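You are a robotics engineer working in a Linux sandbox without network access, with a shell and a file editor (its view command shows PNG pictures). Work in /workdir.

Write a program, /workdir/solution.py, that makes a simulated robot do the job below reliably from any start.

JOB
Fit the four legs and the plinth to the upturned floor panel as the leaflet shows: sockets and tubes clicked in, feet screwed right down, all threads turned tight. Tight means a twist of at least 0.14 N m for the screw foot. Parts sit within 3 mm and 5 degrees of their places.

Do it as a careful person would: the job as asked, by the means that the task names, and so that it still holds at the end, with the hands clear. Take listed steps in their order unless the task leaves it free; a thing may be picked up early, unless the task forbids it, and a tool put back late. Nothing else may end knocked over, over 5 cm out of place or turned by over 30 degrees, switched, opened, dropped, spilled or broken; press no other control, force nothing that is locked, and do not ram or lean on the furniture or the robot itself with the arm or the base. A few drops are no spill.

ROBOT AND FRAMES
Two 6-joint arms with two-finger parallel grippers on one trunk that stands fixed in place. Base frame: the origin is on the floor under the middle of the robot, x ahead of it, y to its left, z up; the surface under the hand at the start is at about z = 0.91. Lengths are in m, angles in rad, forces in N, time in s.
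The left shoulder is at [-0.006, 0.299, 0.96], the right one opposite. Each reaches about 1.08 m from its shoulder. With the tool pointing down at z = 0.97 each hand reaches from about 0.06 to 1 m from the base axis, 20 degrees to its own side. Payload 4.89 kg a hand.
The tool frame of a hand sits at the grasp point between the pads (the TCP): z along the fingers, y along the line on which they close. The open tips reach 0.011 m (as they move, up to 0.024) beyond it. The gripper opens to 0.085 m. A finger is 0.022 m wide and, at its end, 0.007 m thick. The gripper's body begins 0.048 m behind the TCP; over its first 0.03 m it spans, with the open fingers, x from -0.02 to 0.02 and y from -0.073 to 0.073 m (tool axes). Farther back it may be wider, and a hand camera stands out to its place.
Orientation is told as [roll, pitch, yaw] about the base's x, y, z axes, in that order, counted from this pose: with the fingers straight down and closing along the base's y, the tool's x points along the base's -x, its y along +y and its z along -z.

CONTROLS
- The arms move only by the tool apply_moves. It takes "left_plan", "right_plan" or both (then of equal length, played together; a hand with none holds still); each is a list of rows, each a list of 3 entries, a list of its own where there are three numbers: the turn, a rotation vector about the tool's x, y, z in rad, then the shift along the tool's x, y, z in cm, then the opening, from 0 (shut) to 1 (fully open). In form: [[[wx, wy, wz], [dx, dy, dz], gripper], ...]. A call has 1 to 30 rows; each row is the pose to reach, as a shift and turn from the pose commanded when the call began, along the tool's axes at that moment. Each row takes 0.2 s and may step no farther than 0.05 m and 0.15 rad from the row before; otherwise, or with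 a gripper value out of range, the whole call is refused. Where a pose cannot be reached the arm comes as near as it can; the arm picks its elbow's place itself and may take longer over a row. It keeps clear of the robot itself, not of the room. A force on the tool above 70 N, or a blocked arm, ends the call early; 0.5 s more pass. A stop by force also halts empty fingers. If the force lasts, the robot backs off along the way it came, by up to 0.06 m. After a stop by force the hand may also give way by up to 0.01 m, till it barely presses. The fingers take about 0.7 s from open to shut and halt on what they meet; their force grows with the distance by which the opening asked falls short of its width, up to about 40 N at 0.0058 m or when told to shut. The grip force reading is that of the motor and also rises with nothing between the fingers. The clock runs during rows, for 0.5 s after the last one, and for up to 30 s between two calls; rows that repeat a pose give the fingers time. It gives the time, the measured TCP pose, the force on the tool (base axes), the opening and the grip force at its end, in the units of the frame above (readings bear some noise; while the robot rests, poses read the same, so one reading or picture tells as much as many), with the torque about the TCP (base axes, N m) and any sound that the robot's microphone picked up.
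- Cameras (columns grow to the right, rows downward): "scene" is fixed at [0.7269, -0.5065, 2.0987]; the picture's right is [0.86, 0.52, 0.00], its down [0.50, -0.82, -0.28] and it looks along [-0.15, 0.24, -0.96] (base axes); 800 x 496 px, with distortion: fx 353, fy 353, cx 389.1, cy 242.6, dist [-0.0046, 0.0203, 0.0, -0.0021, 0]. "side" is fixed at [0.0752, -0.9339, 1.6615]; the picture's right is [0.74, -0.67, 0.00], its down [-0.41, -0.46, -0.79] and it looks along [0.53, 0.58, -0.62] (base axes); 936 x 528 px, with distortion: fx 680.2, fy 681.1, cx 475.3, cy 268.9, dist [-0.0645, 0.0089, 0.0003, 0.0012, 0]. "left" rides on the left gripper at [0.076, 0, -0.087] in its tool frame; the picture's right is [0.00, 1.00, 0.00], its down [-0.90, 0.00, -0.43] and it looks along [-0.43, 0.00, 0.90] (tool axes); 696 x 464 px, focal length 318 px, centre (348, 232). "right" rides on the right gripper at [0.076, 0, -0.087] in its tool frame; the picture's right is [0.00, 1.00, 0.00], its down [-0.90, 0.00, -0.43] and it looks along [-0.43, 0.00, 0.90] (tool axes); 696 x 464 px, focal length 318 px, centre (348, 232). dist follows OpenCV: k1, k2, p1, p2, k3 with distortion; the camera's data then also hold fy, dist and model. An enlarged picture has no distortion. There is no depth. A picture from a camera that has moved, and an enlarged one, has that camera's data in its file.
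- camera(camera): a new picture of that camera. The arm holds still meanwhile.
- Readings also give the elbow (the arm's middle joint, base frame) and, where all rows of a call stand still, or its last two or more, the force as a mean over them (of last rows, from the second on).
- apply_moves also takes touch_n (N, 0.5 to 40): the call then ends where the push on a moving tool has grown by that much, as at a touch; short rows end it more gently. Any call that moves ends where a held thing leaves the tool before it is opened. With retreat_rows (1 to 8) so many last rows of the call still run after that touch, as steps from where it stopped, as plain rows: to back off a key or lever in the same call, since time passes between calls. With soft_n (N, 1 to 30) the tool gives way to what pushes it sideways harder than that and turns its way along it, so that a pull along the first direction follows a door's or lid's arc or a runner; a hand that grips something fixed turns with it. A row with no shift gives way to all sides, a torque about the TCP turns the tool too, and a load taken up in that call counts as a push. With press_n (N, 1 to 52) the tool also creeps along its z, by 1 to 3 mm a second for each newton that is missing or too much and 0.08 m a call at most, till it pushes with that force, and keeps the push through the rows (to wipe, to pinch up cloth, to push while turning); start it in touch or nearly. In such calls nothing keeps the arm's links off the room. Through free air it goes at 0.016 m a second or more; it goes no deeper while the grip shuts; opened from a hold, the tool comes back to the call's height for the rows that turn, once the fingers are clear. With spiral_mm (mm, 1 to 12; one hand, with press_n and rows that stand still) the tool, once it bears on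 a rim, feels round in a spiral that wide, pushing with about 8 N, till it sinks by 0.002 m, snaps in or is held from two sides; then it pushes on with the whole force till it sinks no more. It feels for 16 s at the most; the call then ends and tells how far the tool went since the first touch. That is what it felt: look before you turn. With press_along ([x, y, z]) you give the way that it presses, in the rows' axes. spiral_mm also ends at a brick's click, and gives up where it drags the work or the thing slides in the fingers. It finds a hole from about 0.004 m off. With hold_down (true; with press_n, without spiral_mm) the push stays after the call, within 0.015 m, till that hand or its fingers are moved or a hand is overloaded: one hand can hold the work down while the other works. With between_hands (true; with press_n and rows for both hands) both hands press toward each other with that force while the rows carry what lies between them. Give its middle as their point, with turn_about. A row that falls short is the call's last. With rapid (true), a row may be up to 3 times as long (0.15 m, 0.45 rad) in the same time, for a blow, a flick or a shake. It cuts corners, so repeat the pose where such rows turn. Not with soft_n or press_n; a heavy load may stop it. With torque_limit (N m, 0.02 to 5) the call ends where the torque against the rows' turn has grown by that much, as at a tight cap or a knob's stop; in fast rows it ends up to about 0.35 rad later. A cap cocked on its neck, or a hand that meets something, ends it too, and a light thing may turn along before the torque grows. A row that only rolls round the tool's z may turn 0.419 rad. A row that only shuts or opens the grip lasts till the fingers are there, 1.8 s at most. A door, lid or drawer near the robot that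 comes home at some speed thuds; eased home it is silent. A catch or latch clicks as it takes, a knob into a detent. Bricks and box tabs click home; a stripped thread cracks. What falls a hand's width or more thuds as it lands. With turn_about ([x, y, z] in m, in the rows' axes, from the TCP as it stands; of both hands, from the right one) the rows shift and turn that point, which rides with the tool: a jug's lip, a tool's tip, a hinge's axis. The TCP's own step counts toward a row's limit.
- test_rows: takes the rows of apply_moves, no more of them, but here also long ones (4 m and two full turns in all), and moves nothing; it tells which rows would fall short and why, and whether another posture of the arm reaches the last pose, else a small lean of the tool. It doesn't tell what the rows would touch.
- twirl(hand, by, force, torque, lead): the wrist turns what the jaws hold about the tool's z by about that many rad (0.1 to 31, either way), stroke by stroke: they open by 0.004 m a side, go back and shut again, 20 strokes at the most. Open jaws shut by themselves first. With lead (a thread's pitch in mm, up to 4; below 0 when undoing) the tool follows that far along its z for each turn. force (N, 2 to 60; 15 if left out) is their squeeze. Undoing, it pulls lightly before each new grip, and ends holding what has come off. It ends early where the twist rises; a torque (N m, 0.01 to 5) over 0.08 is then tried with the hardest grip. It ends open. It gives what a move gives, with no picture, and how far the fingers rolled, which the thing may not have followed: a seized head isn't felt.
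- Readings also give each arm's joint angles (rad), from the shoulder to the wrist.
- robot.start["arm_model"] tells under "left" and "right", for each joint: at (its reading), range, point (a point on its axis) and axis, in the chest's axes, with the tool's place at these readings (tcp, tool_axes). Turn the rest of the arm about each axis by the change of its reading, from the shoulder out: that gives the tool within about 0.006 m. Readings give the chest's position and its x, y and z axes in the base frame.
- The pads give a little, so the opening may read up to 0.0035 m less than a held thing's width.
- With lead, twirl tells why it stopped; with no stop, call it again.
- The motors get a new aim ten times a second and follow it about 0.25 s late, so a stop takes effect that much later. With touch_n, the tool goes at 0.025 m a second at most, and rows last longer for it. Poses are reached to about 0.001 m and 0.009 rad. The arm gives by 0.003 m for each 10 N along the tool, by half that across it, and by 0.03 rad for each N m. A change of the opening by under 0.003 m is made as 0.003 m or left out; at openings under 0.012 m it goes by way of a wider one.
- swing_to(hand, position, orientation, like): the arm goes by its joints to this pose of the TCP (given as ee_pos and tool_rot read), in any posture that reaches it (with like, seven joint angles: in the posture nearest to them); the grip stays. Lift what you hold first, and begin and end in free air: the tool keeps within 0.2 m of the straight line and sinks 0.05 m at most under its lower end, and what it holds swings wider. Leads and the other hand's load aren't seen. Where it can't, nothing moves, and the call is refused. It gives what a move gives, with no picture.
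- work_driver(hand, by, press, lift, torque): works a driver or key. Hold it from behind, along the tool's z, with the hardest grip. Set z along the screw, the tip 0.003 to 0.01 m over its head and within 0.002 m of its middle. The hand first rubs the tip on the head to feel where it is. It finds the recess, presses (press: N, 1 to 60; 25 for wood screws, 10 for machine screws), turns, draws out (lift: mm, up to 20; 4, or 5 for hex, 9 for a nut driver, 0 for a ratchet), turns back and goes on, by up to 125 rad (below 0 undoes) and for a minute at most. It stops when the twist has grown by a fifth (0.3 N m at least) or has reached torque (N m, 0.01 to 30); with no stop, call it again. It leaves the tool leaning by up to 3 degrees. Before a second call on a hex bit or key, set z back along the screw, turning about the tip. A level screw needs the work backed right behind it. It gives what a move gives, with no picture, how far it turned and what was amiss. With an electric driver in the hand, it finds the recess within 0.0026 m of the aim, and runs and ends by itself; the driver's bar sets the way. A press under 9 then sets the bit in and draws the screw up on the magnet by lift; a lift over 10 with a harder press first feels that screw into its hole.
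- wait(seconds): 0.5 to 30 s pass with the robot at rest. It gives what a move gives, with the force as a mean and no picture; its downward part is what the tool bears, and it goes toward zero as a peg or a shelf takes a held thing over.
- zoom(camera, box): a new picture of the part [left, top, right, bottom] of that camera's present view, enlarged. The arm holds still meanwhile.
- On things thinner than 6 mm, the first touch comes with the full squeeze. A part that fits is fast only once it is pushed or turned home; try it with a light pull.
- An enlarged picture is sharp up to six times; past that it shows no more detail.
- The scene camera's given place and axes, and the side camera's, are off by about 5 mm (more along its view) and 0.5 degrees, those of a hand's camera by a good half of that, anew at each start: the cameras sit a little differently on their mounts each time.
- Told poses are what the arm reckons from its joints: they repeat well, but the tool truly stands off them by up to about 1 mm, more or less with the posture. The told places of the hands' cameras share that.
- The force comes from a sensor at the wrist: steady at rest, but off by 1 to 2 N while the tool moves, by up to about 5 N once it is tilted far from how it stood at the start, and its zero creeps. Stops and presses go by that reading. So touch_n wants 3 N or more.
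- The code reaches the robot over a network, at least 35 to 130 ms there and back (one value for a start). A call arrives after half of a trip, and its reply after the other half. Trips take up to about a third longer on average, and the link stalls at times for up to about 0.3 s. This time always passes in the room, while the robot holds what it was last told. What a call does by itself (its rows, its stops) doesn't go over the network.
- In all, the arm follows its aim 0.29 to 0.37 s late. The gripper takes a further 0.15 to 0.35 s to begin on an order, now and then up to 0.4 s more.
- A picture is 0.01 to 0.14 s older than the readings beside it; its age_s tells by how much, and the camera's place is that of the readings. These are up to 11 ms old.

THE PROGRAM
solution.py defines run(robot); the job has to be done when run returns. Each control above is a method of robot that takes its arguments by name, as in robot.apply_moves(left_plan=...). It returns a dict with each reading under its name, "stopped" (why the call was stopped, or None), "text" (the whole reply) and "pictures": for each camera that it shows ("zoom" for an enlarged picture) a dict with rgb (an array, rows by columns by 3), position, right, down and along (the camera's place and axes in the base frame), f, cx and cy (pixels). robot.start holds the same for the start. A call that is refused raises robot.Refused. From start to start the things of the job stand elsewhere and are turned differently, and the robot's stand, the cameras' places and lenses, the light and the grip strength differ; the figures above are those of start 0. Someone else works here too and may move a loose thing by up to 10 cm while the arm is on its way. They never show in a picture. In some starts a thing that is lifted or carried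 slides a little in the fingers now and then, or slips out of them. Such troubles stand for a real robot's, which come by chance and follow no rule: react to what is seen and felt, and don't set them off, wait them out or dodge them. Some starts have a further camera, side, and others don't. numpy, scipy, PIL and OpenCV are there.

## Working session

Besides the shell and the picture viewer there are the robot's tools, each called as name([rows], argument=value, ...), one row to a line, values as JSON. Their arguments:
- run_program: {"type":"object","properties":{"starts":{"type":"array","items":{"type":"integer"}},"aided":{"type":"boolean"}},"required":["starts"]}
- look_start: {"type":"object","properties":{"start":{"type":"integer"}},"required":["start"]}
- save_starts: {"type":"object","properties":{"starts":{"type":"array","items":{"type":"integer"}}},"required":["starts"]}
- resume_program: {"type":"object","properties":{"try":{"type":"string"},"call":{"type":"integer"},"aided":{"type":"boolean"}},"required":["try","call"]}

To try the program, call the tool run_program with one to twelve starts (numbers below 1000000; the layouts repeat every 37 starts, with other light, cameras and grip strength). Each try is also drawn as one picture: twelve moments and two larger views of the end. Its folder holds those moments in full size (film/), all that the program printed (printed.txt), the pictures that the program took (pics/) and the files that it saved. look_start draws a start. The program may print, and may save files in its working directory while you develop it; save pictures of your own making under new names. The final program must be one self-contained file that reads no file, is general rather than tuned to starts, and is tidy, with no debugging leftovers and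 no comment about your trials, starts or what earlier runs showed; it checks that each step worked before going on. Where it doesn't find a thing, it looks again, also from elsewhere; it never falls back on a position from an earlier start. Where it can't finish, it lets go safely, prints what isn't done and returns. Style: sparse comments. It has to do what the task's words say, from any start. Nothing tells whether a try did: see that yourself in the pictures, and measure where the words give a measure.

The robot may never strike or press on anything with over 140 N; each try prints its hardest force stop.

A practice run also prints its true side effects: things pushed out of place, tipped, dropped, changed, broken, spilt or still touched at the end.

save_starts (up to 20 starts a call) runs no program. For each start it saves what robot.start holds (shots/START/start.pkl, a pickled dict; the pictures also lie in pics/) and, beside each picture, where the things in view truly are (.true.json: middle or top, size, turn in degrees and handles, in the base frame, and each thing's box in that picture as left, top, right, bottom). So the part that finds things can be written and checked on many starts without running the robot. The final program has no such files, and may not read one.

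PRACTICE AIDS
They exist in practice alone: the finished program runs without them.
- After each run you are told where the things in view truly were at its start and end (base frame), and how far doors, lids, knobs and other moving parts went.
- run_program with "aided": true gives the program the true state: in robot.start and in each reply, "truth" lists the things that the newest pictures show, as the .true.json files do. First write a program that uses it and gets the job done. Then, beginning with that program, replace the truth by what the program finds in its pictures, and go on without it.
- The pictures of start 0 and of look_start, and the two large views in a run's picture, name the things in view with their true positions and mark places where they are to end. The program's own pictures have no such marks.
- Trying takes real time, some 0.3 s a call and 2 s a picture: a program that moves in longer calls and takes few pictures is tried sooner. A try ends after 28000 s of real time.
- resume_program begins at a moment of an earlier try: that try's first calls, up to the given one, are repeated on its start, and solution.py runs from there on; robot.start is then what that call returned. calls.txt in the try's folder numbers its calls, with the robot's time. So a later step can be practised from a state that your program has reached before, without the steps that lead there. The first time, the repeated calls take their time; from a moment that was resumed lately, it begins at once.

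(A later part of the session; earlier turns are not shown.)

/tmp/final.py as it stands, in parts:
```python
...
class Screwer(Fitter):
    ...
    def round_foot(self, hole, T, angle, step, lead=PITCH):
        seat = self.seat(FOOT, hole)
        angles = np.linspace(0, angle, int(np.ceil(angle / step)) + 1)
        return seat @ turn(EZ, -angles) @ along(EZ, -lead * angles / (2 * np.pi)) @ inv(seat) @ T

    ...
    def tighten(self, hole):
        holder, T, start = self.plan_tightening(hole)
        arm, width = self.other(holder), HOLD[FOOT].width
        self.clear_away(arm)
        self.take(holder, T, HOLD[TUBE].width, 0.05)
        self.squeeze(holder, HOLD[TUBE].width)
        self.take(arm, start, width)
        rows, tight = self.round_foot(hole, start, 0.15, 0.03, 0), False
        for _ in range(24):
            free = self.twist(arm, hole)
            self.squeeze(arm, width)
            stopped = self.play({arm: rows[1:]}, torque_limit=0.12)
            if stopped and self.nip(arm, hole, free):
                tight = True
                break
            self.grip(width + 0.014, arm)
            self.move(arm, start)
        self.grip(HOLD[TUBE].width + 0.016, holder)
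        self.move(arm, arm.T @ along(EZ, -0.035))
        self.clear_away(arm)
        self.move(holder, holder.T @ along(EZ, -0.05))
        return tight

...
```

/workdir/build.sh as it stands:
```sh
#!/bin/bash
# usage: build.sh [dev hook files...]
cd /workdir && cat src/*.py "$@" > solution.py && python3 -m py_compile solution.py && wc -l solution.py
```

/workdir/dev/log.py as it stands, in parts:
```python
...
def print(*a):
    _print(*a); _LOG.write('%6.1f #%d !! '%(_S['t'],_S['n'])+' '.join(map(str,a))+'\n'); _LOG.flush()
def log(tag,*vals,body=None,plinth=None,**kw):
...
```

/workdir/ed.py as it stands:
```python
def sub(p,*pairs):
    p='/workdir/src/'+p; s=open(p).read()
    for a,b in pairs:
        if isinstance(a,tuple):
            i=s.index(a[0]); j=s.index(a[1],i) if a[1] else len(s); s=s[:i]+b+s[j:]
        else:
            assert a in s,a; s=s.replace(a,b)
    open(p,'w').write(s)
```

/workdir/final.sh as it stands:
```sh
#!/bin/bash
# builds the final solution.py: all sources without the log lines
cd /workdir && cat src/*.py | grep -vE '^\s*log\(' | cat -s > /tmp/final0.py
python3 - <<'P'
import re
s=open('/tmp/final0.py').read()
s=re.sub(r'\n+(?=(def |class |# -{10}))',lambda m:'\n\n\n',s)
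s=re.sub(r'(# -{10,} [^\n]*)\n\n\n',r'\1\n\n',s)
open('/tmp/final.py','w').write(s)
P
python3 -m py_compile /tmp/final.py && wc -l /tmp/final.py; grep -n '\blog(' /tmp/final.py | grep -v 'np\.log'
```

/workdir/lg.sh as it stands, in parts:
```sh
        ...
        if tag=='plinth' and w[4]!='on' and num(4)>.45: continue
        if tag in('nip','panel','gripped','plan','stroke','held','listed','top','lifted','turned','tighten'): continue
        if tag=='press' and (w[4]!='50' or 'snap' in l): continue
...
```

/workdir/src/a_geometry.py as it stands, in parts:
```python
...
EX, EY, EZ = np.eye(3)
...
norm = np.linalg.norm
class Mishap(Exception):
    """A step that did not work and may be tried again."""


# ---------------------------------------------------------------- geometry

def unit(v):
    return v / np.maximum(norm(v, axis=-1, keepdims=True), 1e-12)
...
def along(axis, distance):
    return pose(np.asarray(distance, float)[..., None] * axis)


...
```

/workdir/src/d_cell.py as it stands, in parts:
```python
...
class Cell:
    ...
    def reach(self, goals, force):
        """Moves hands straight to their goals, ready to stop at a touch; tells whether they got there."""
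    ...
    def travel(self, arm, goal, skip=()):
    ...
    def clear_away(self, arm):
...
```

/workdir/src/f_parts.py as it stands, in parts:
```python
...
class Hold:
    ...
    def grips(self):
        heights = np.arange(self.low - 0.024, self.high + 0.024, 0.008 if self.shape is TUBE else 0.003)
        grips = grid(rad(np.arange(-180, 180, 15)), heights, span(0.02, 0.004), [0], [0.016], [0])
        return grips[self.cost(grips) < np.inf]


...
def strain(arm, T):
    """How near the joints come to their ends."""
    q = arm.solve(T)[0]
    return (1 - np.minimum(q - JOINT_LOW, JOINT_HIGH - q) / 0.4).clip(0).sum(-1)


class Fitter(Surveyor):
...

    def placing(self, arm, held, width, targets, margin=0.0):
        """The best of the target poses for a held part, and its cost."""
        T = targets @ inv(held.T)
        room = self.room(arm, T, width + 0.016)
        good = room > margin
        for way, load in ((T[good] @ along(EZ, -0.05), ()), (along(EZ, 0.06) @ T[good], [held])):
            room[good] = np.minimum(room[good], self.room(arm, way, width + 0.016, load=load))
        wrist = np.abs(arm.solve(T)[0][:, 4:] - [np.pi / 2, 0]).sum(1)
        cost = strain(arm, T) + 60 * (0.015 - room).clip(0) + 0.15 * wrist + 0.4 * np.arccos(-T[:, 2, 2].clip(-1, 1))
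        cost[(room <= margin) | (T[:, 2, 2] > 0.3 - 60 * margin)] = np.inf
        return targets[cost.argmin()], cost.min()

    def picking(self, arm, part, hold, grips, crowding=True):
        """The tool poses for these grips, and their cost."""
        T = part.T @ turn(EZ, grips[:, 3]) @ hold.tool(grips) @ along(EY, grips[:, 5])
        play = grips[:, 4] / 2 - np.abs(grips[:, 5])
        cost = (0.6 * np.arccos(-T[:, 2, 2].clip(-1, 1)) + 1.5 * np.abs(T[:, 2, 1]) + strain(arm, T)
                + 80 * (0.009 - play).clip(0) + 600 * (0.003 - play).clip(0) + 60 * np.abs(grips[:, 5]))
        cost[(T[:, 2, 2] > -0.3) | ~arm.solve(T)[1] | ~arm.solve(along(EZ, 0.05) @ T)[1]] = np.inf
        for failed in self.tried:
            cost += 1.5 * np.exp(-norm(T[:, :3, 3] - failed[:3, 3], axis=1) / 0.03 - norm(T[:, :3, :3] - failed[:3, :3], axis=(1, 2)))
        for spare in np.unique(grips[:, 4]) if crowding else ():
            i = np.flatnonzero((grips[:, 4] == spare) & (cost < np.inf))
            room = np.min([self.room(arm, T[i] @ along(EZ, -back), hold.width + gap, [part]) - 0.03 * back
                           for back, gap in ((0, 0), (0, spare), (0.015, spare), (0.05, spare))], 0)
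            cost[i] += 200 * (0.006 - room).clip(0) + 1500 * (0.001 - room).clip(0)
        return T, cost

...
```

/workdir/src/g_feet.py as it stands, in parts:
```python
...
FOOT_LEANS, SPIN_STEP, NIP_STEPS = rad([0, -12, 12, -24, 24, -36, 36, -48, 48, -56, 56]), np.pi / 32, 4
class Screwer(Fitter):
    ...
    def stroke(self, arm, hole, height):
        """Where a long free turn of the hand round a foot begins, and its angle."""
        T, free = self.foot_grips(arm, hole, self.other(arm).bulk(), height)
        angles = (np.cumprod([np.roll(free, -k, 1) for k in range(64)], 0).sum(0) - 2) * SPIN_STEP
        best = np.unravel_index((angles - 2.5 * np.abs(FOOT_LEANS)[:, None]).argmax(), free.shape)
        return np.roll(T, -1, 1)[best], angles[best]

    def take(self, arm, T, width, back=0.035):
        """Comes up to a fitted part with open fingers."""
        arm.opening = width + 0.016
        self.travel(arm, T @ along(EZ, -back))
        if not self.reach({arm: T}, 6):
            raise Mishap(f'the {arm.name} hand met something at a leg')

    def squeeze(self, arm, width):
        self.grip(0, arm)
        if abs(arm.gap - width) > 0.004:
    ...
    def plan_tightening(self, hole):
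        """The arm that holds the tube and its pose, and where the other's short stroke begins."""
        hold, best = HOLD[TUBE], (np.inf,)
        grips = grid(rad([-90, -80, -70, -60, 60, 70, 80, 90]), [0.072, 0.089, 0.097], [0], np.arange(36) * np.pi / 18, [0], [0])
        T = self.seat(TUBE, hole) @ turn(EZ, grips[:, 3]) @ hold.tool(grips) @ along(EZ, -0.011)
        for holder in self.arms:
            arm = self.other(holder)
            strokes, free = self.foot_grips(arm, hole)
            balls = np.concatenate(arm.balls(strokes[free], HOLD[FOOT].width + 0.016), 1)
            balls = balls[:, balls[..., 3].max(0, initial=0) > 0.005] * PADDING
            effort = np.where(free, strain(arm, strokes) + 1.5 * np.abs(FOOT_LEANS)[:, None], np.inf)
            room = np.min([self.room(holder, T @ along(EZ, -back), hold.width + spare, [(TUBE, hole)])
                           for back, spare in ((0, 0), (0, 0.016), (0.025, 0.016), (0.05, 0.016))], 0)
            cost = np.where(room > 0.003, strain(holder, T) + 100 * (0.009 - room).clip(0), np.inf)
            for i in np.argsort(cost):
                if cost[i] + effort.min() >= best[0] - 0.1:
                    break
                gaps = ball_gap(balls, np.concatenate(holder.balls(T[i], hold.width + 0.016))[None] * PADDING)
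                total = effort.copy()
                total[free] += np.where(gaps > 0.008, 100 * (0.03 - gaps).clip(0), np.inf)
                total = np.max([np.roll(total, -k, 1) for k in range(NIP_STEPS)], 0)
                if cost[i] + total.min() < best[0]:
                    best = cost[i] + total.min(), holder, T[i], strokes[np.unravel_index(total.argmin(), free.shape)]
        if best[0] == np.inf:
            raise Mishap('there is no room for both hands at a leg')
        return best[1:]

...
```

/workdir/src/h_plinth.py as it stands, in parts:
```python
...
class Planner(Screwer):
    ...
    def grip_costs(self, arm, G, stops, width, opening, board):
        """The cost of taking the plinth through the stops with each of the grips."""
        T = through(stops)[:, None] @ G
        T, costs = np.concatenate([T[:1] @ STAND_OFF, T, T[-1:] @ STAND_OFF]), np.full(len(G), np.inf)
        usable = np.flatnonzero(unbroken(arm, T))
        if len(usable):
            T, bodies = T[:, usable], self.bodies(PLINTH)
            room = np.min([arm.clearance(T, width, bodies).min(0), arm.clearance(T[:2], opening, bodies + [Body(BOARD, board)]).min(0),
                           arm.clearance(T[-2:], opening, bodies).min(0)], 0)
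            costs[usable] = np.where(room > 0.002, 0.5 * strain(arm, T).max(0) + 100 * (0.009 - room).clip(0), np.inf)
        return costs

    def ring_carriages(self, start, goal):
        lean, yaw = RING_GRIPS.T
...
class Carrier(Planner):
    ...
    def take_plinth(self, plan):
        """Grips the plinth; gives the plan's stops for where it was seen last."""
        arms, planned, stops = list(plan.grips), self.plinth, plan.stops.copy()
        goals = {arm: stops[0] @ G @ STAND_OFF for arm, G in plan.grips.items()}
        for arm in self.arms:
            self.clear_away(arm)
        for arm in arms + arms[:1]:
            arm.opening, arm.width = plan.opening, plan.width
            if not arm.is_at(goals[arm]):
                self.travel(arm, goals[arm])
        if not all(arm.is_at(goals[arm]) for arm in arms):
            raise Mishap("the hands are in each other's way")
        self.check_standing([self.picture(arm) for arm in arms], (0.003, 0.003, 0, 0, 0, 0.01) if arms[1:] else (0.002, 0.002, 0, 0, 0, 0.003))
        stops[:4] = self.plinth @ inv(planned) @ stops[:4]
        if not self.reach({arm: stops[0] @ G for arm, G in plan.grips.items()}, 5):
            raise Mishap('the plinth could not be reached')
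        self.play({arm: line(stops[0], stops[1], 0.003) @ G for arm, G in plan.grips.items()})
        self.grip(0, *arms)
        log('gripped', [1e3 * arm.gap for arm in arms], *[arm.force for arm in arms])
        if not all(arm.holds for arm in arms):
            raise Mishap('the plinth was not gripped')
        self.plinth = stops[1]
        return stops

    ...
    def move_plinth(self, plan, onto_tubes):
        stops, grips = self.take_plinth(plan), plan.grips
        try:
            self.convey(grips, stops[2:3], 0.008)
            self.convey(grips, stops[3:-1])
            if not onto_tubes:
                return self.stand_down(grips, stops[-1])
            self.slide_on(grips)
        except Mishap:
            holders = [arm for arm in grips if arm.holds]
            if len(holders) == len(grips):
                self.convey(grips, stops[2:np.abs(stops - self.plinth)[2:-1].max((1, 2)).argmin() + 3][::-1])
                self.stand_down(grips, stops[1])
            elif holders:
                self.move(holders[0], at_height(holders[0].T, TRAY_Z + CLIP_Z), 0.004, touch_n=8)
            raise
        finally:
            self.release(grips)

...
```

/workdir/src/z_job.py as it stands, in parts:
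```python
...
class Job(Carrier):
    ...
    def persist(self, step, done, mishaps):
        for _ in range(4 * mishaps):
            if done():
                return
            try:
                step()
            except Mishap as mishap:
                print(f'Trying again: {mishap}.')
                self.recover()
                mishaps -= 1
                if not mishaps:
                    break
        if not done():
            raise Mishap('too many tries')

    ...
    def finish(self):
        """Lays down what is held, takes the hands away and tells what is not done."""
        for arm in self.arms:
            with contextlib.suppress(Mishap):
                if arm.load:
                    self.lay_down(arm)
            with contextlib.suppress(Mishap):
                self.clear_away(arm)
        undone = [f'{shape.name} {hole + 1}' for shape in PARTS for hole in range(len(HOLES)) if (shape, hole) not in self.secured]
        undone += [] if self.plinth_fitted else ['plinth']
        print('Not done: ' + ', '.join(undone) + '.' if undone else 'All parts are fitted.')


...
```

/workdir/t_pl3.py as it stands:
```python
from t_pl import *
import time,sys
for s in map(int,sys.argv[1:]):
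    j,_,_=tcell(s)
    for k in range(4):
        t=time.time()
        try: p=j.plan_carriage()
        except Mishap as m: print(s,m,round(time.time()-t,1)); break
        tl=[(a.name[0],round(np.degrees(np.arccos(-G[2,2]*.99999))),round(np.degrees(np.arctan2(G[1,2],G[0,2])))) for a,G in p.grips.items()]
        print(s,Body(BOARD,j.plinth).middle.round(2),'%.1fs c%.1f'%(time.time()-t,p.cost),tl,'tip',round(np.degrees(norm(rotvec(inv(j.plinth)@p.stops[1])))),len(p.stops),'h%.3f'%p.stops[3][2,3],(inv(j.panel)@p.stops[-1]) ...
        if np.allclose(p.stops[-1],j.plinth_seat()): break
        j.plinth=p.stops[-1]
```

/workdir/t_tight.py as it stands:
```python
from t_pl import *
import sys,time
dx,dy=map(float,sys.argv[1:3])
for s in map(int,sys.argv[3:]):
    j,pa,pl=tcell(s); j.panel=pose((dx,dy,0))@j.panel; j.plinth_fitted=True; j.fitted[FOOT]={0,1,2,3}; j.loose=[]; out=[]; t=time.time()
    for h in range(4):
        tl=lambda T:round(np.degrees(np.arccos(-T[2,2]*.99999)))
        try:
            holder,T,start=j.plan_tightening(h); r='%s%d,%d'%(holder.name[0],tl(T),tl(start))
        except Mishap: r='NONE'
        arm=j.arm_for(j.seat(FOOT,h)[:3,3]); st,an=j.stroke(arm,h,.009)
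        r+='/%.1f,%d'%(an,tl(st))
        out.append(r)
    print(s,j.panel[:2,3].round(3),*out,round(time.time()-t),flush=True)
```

View /workdir/pics/m.png

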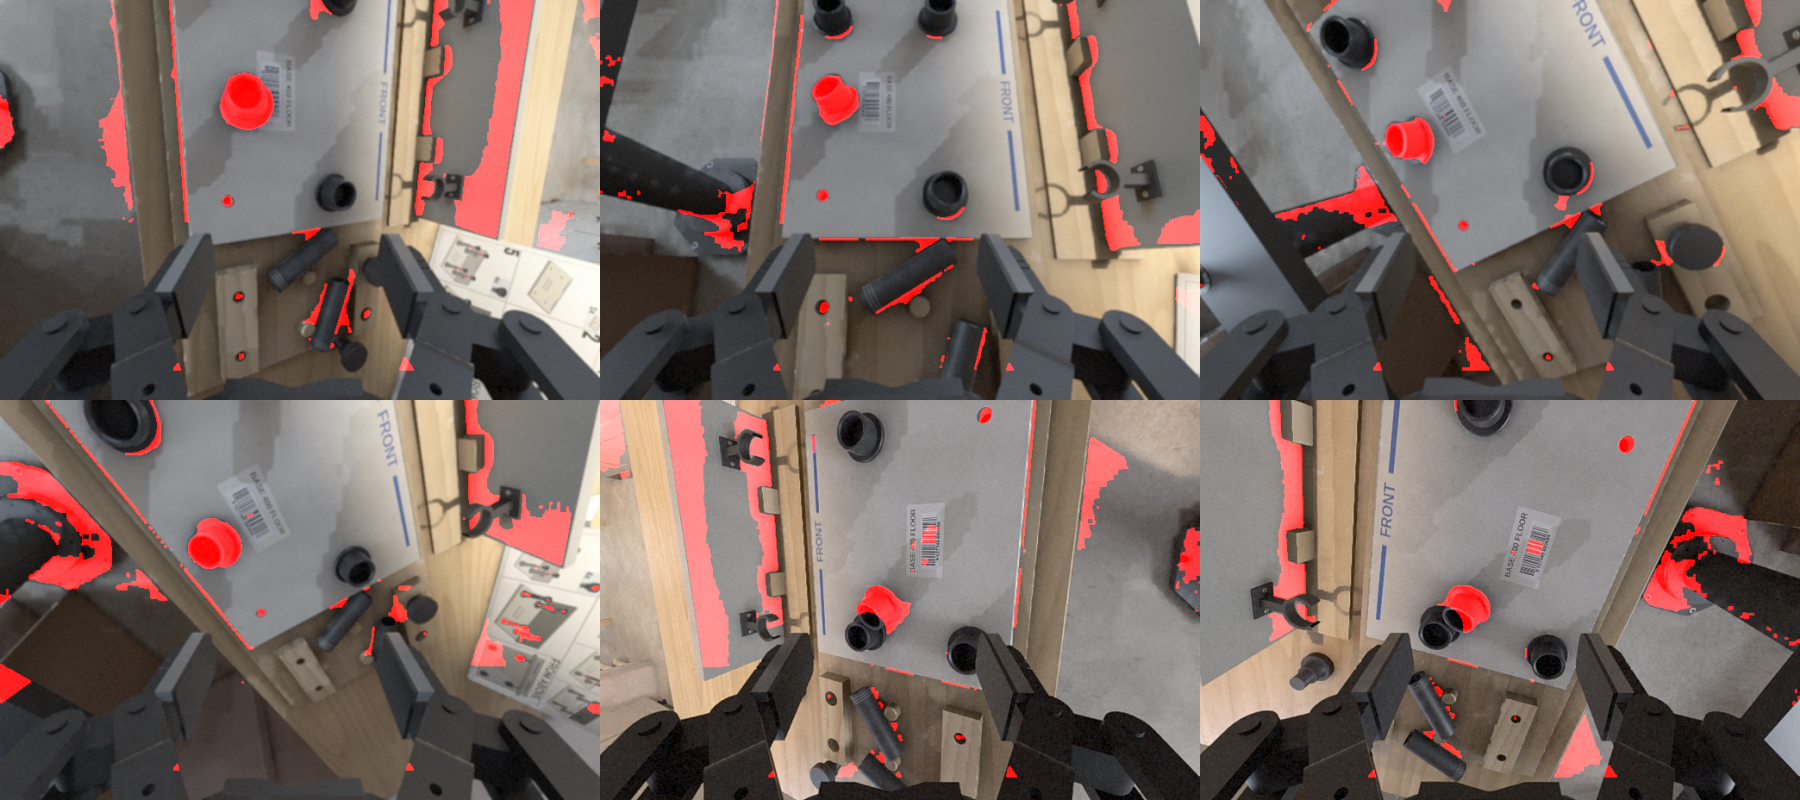

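```bash
cd /workdir && python3 - <<'E'
from ed import sub
sub('f_parts.py',
('''    def placing(self, arm, held''','''    def reluctance(self, T):
        """A cost on tool poses that are like ones that did not work."""
        return sum(1.5 * np.exp(-norm((T - failed)[..., :3, 3], axis=-1) / 0.03 - norm((T - failed)[..., :3, :3], axis=(-2, -1)))
                   for failed in self.tried)

    def placing(self, arm, held'''),
('''        for failed in self.tried:
            cost += 1.5 * np.exp(-norm(T[:, :3, 3] - failed[:3, 3], axis=1) / 0.03 - norm(T[:, :3, :3] - failed[:3, :3], axis=(1, 2)))
''','''        cost += self.reluctance(T)
'''))
sub('g_feet.py',
("(angles - 2.5 * np.abs(FOOT_LEANS)[:, None]).argmax()","(angles - 2.5 * np.abs(FOOT_LEANS)[:, None] - self.reluctance(T)).argmax()"),
('''        arm.opening = width + 0.016
        self.travel(arm, T @ along(EZ, -back))
        if not self.reach({arm: T}, 6):
            raise Mishap(f'the {arm.name} hand met something at a leg')
''','''        arm.opening = width + 0.016
        self.tried.append(T)
        self.travel(arm, T @ along(EZ, -back))
        if not self.reach({arm: T}, 6):
            raise Mishap(f'the {arm.name} hand met something at a leg')
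        self.tried.pop()
'''),
("strain(arm, strokes) + 1.5 * np.abs(FOOT_LEANS)[:, None], np.inf)","strain(arm, strokes) + 1.5 * np.abs(FOOT_LEANS)[:, None], np.inf) + self.reluctance(strokes)"),
("strain(holder, T) + 100 * (0.009 - room).clip(0), np.inf)","strain(holder, T) + 100 * (0.009 - room).clip(0), np.inf) + self.reluctance(T)"))
sub('h_plinth.py',
("        return costs\n\n    def ring_carriages","        return costs + self.reluctance(stops[0] @ G)\n\n    def ring_carriages"),
('''        for arm in self.arms:
            self.clear_away(arm)
        for arm in arms + arms[:1]:''','''        self.tried += [stops[0] @ G for G in plan.grips.values()]
        for arm in self.arms:
            self.clear_away(arm)
        for arm in arms + arms[:1]:'''),
("""        self.plinth = stops[1]
        return stops""","""        del self.tried[-len(arms):]
        self.plinth = stops[1]
        return stops"""))
sub('a_geometry.py',
('''    """A step that did not work and may be tried again."""
''','''    """A step that did not work and may be tried again."""


# numpy raises ValueError where a search is left without candidates.
TROUBLES = (Mishap, ValueError)
'''))
sub('z_job.py',
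("""            except Mishap as mishap:
                print(f'Trying again: {mishap}.')""","""            except TROUBLES as mishap:
                log('trouble', __import__('traceback').format_exc()[-400:] if isinstance(mishap, ValueError) else '')
                print(f'Trying again: {mishap}.')"""),
("contextlib.suppress(Mishap)","contextlib.suppress(*TROUBLES)"),
("""    except Mishap as mishap:
        print(f'Giving up""","""    except TROUBLES as mishap:
        print(f'Giving up"""))
sub('h_plinth.py',("        except Mishap:\n            holders","        except TROUBLES:\n            holders"))
E
sed -i "s/if tag in('nip',/if tag=='trouble' and len(w)==4: continue\n        if tag in('nip',/" lg.sh; python3 t_tight.py 0 0 0 28; python3 t_pl3.py 7 28; ./build.sh dev/log.py; ./lg.sh 031_start139 031_start122 031_start121 031_start106 031_start87 031_start88 | grep -v "lowered 10 " | cut -c1-170
```

```text
0 [ 0.574 -0.046] l70,0/5.6,0 r70,12/5.6,0 l90,0/5.6,0 l70,0/5.6,0 1
28 [ 0.789 -0.15 ] l70,24/2.2,24 r70,48/5.6,0 l70,0/5.6,0 l70,0/5.6,0 1
7 [0.83 0.09 0.99] 0.4s c1.7 [('l', 20, -90)] tip 14 9 h1.083 [0.045 0.   ]
28 [ 1.01 -0.13  0.99] 0.7s c3.2 [('r', 20, -90)] tip 28 9 h1.113 [-0.065 -0.109]
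28 [ 0.78 -0.25  1.01] 0.2s c1.4 [('l', 42, -12), ('r', 42, 36)] tip 0 6 h1.083 [0.045 0.   ]
2156 solution.py
== 031_start139
 636.3 #271 p72 carriage 3.2 right [35.0]
 650.9 #274 p73 standing 0.42 [-1.19, -0.29, -0.0] [0.0, 0.0, -0.17] ERR [-0.3, 1.0, 0.5] yaw 86.0/86.0 tilt 0
 716.7 #307 p83 carriage 0.73 right [20.0]
 798.2 #344 p94 carriage 1.56 left right [42.0, 42.0] onto_tubes=True
 862.4 #370 p102 plinth on 0.76 [1.03, -0.93, -1.08] [0.04, -0.54, 0.21] 0.86 ERR [0.6, 0.4, -0.3] yaw -89.5/-90.0 tilt 0
1239.7 #534 p122 twist 0.57
1668.3 #729 !! All parts are fitted.
1668.3 #729 !! end t=1668 calls 729 pics 155 cpu 116
== 031_start122
 334.1 #149 p44 inspect tube 0.7 [0.2, 0.3, 6.0] ERR [-1.9, 2.3, 5.8] tilt 89.1/90
 606.6 #263 p72 carriage 1.19 left right [42.0, 42.0] onto_tubes=True
 621.1 #268 p74 standing 0.42 [0.13, -0.79, -0.0] [-0.0, -0.0, -0.01] ERR [-0.2, 1.0, 0.5] yaw -90.3/-90.0 tilt 0
 660.4 #288 p80 plinth on 0.71 [0.18, 2.7, -1.63] [0.15, 0.17, 0.13] 2.83 ERR [-0.1, 1.2, -1.2] yaw -89.9/-90.0 tilt 0
 705.0 #304 p85 in hand 0.52 [-0.37, 0.51, -2.78] [0.03, -0.94, -0.01] ERR [1.7, 0.9, 0.8] tilt 0.9/0
 711.9 #308 p85 lowered 10press [0.6, 0.0, 12.4] [2.9, 1.7, 1.2]
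1060.3 #450 p100 twist 0.55
1464.8 #631 p131 twist 0.54
1483.9 #641 !! All parts are fitted.
1483.9 #641 !! end t=1484 calls 641 pics 133 cpu 94
== 031_start121
 562.1 #248 p67 plinth 0.44 [0.95, 0.01, 0.92] [0.0, -0.0, 176.7] ERR [-0.0, 0.0, 0.5] yaw 86.7/87.0 tilt 0
 583.5 #258 p71 carriage 1.84 left [10.0]
 674.4 #296 p82 carriage 1.47 left right [42.0, 42.0] onto_tubes=True
 730.8 #321 p90 plinth on 0.64 [0.24, 0.58, -1.65] [-0.13, -0.14, -0.01] 1.05 ERR [0.6, -0.2, -1.1] yaw -90.3/-90.0 tilt 0
 776.1 #337 p95 in hand 0.55 [-1.05, -0.11, -0.85] [0.04, 1.1, -0.02] ERR [0.8, 0.3, 1.0] tilt 1.4/1
 947.5 #420 p106 lowered 10press [-0.3, -1.3, 8.4] [-0.5, -4.4, 5.0]
1202.0 #545 p121 twist 0.67
1458.5 #670 !! All parts are fitted.
1458.5 #670 !! end t=1458 calls 670 pics 150 cpu 115
== 031_start106
 154.8 #68 p27 lowered 10press [0.46, 0.1, 0.34] [-1.9, 2.0, 10.5]
 447.7 #208 p56 TEXT left hand out of reach, approached as far as the arm can: row 3 (row 3: joint 3 at its end (1 is at the shoulder); short by 0.003 m and 0.0 rad)
 463.5 #215 p59 before 0.45 3.9
 468.1 #217 !! Trying again: a tube was not gripped.
 513.2 #237 p68 before 0.78 3.5
 597.1 #277 p80 carriage 1.28 left right [42.0, 42.0] onto_tubes=True
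 651.2 #302 p88 plinth on 0.72 [1.47, -1.15, -1.04] [-0.09, -0.51, 0.45] 1.03 ERR [-0.6, -0.1, -0.3] yaw -91.3/-91.0 tilt 0
 948.4 #453 p107 twist 0.61
 997.6 #476 p114 make way [-0.71, 0.71, 0.0] [30.0, 30.0, 30.0] 22.0
1213.0 #583 p134 make way [0.0, 0.0, 0.0] [30.0, 30.0, 30.0] 30.0
1221.7 #588 p134 TEXT left hand out of reach, approached as far as the arm can: row 2 (row 2: the arm would meet the other arm; short by 0.025 m and 0.0 rad)
1221.7 #588 p134 make way [0.0, -1.0, 0.0] [13.4, 25.3, 30.0] 2.26
1341.6 #647 !! All parts are fitted.
1341.6 #647 !! end t=1342 calls 647 pics 140 cpu 122
== 031_start87
 118.0 #53 p25 before 0.16 2.35
 118.0 #53 !! Trying again: a socket is not where it was.
 194.6 #86 p36 lowered 10press [0.4, -0.8, 7.6] [-2.4, -5.2, 9.2]
 197.0 #87 p36 lowered 10pressspiral [0.25, -1.24, -0.14] [-0.2, -0.4, 1.8]
 524.8 #239 p68 STOP stopped in row 3 (left hand): the held thing left the tool; the commanded pose is now the measured one
 524.8 #239 !! Trying again: a tube slipped from the fingers.
 663.1 #303 p89 carriage 1.33 left right [42.0, 42.0] onto_tubes=True
 677.3 #308 p91 standing 0.48 [0.18, -0.18, -0.0] [-0.0, 0.0, -0.19] ERR [-0.5, 0.3, 0.5] yaw -92.9/-93.0 tilt 0
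 716.4 #328 p97 plinth on 0.73 [2.49, -0.07, -2.74] [-0.14, -0.87, -0.4] 1.68 ERR [0.4, 0.7, -1.8] yaw -89.9/-90.0 tilt 1
1353.8 #634 !! All parts are fitted.
1353.8 #634 !! end t=1354 calls 634 pics 141 cpu 120
== 031_start88
 299.4 #134 p41 lowered 10press [0.1, -0.34, 0.25] [-0.7, 0.0, 9.6]
 563.1 #257 p71 carriage 1.44 left right [42.0, 36.0] onto_tubes=True
 616.0 #282 p79 plinth on 0.75 [-0.98, -1.13, -0.39] [0.02, 0.24, 0.13] 1.27 ERR [-0.1, -1.3, -1.0] yaw -90.4/-90.0 tilt 1
 825.5 #379 p95 lowered 10press [-1.2, -1.4, 12.2] [-2.3, -3.3, 0.1]
 919.0 #427 p99 twist 0.63
1244.6 #588 !! All parts are fitted.
1244.6 #588 !! end t=1245 calls 588 pics 123 cpu 90
```

```bash
cd /workdir && python3 - <<'E'
from ed import sub
sub('g_feet.py',("self.round_foot(hole, start, 0.15, 0.03, 0)","self.round_foot(hole, start, 0.15, 0.02, 0)"))
E
./build.sh dev/log.py; cp -r src bak/src_032
```

```text
2156 solution.py
```

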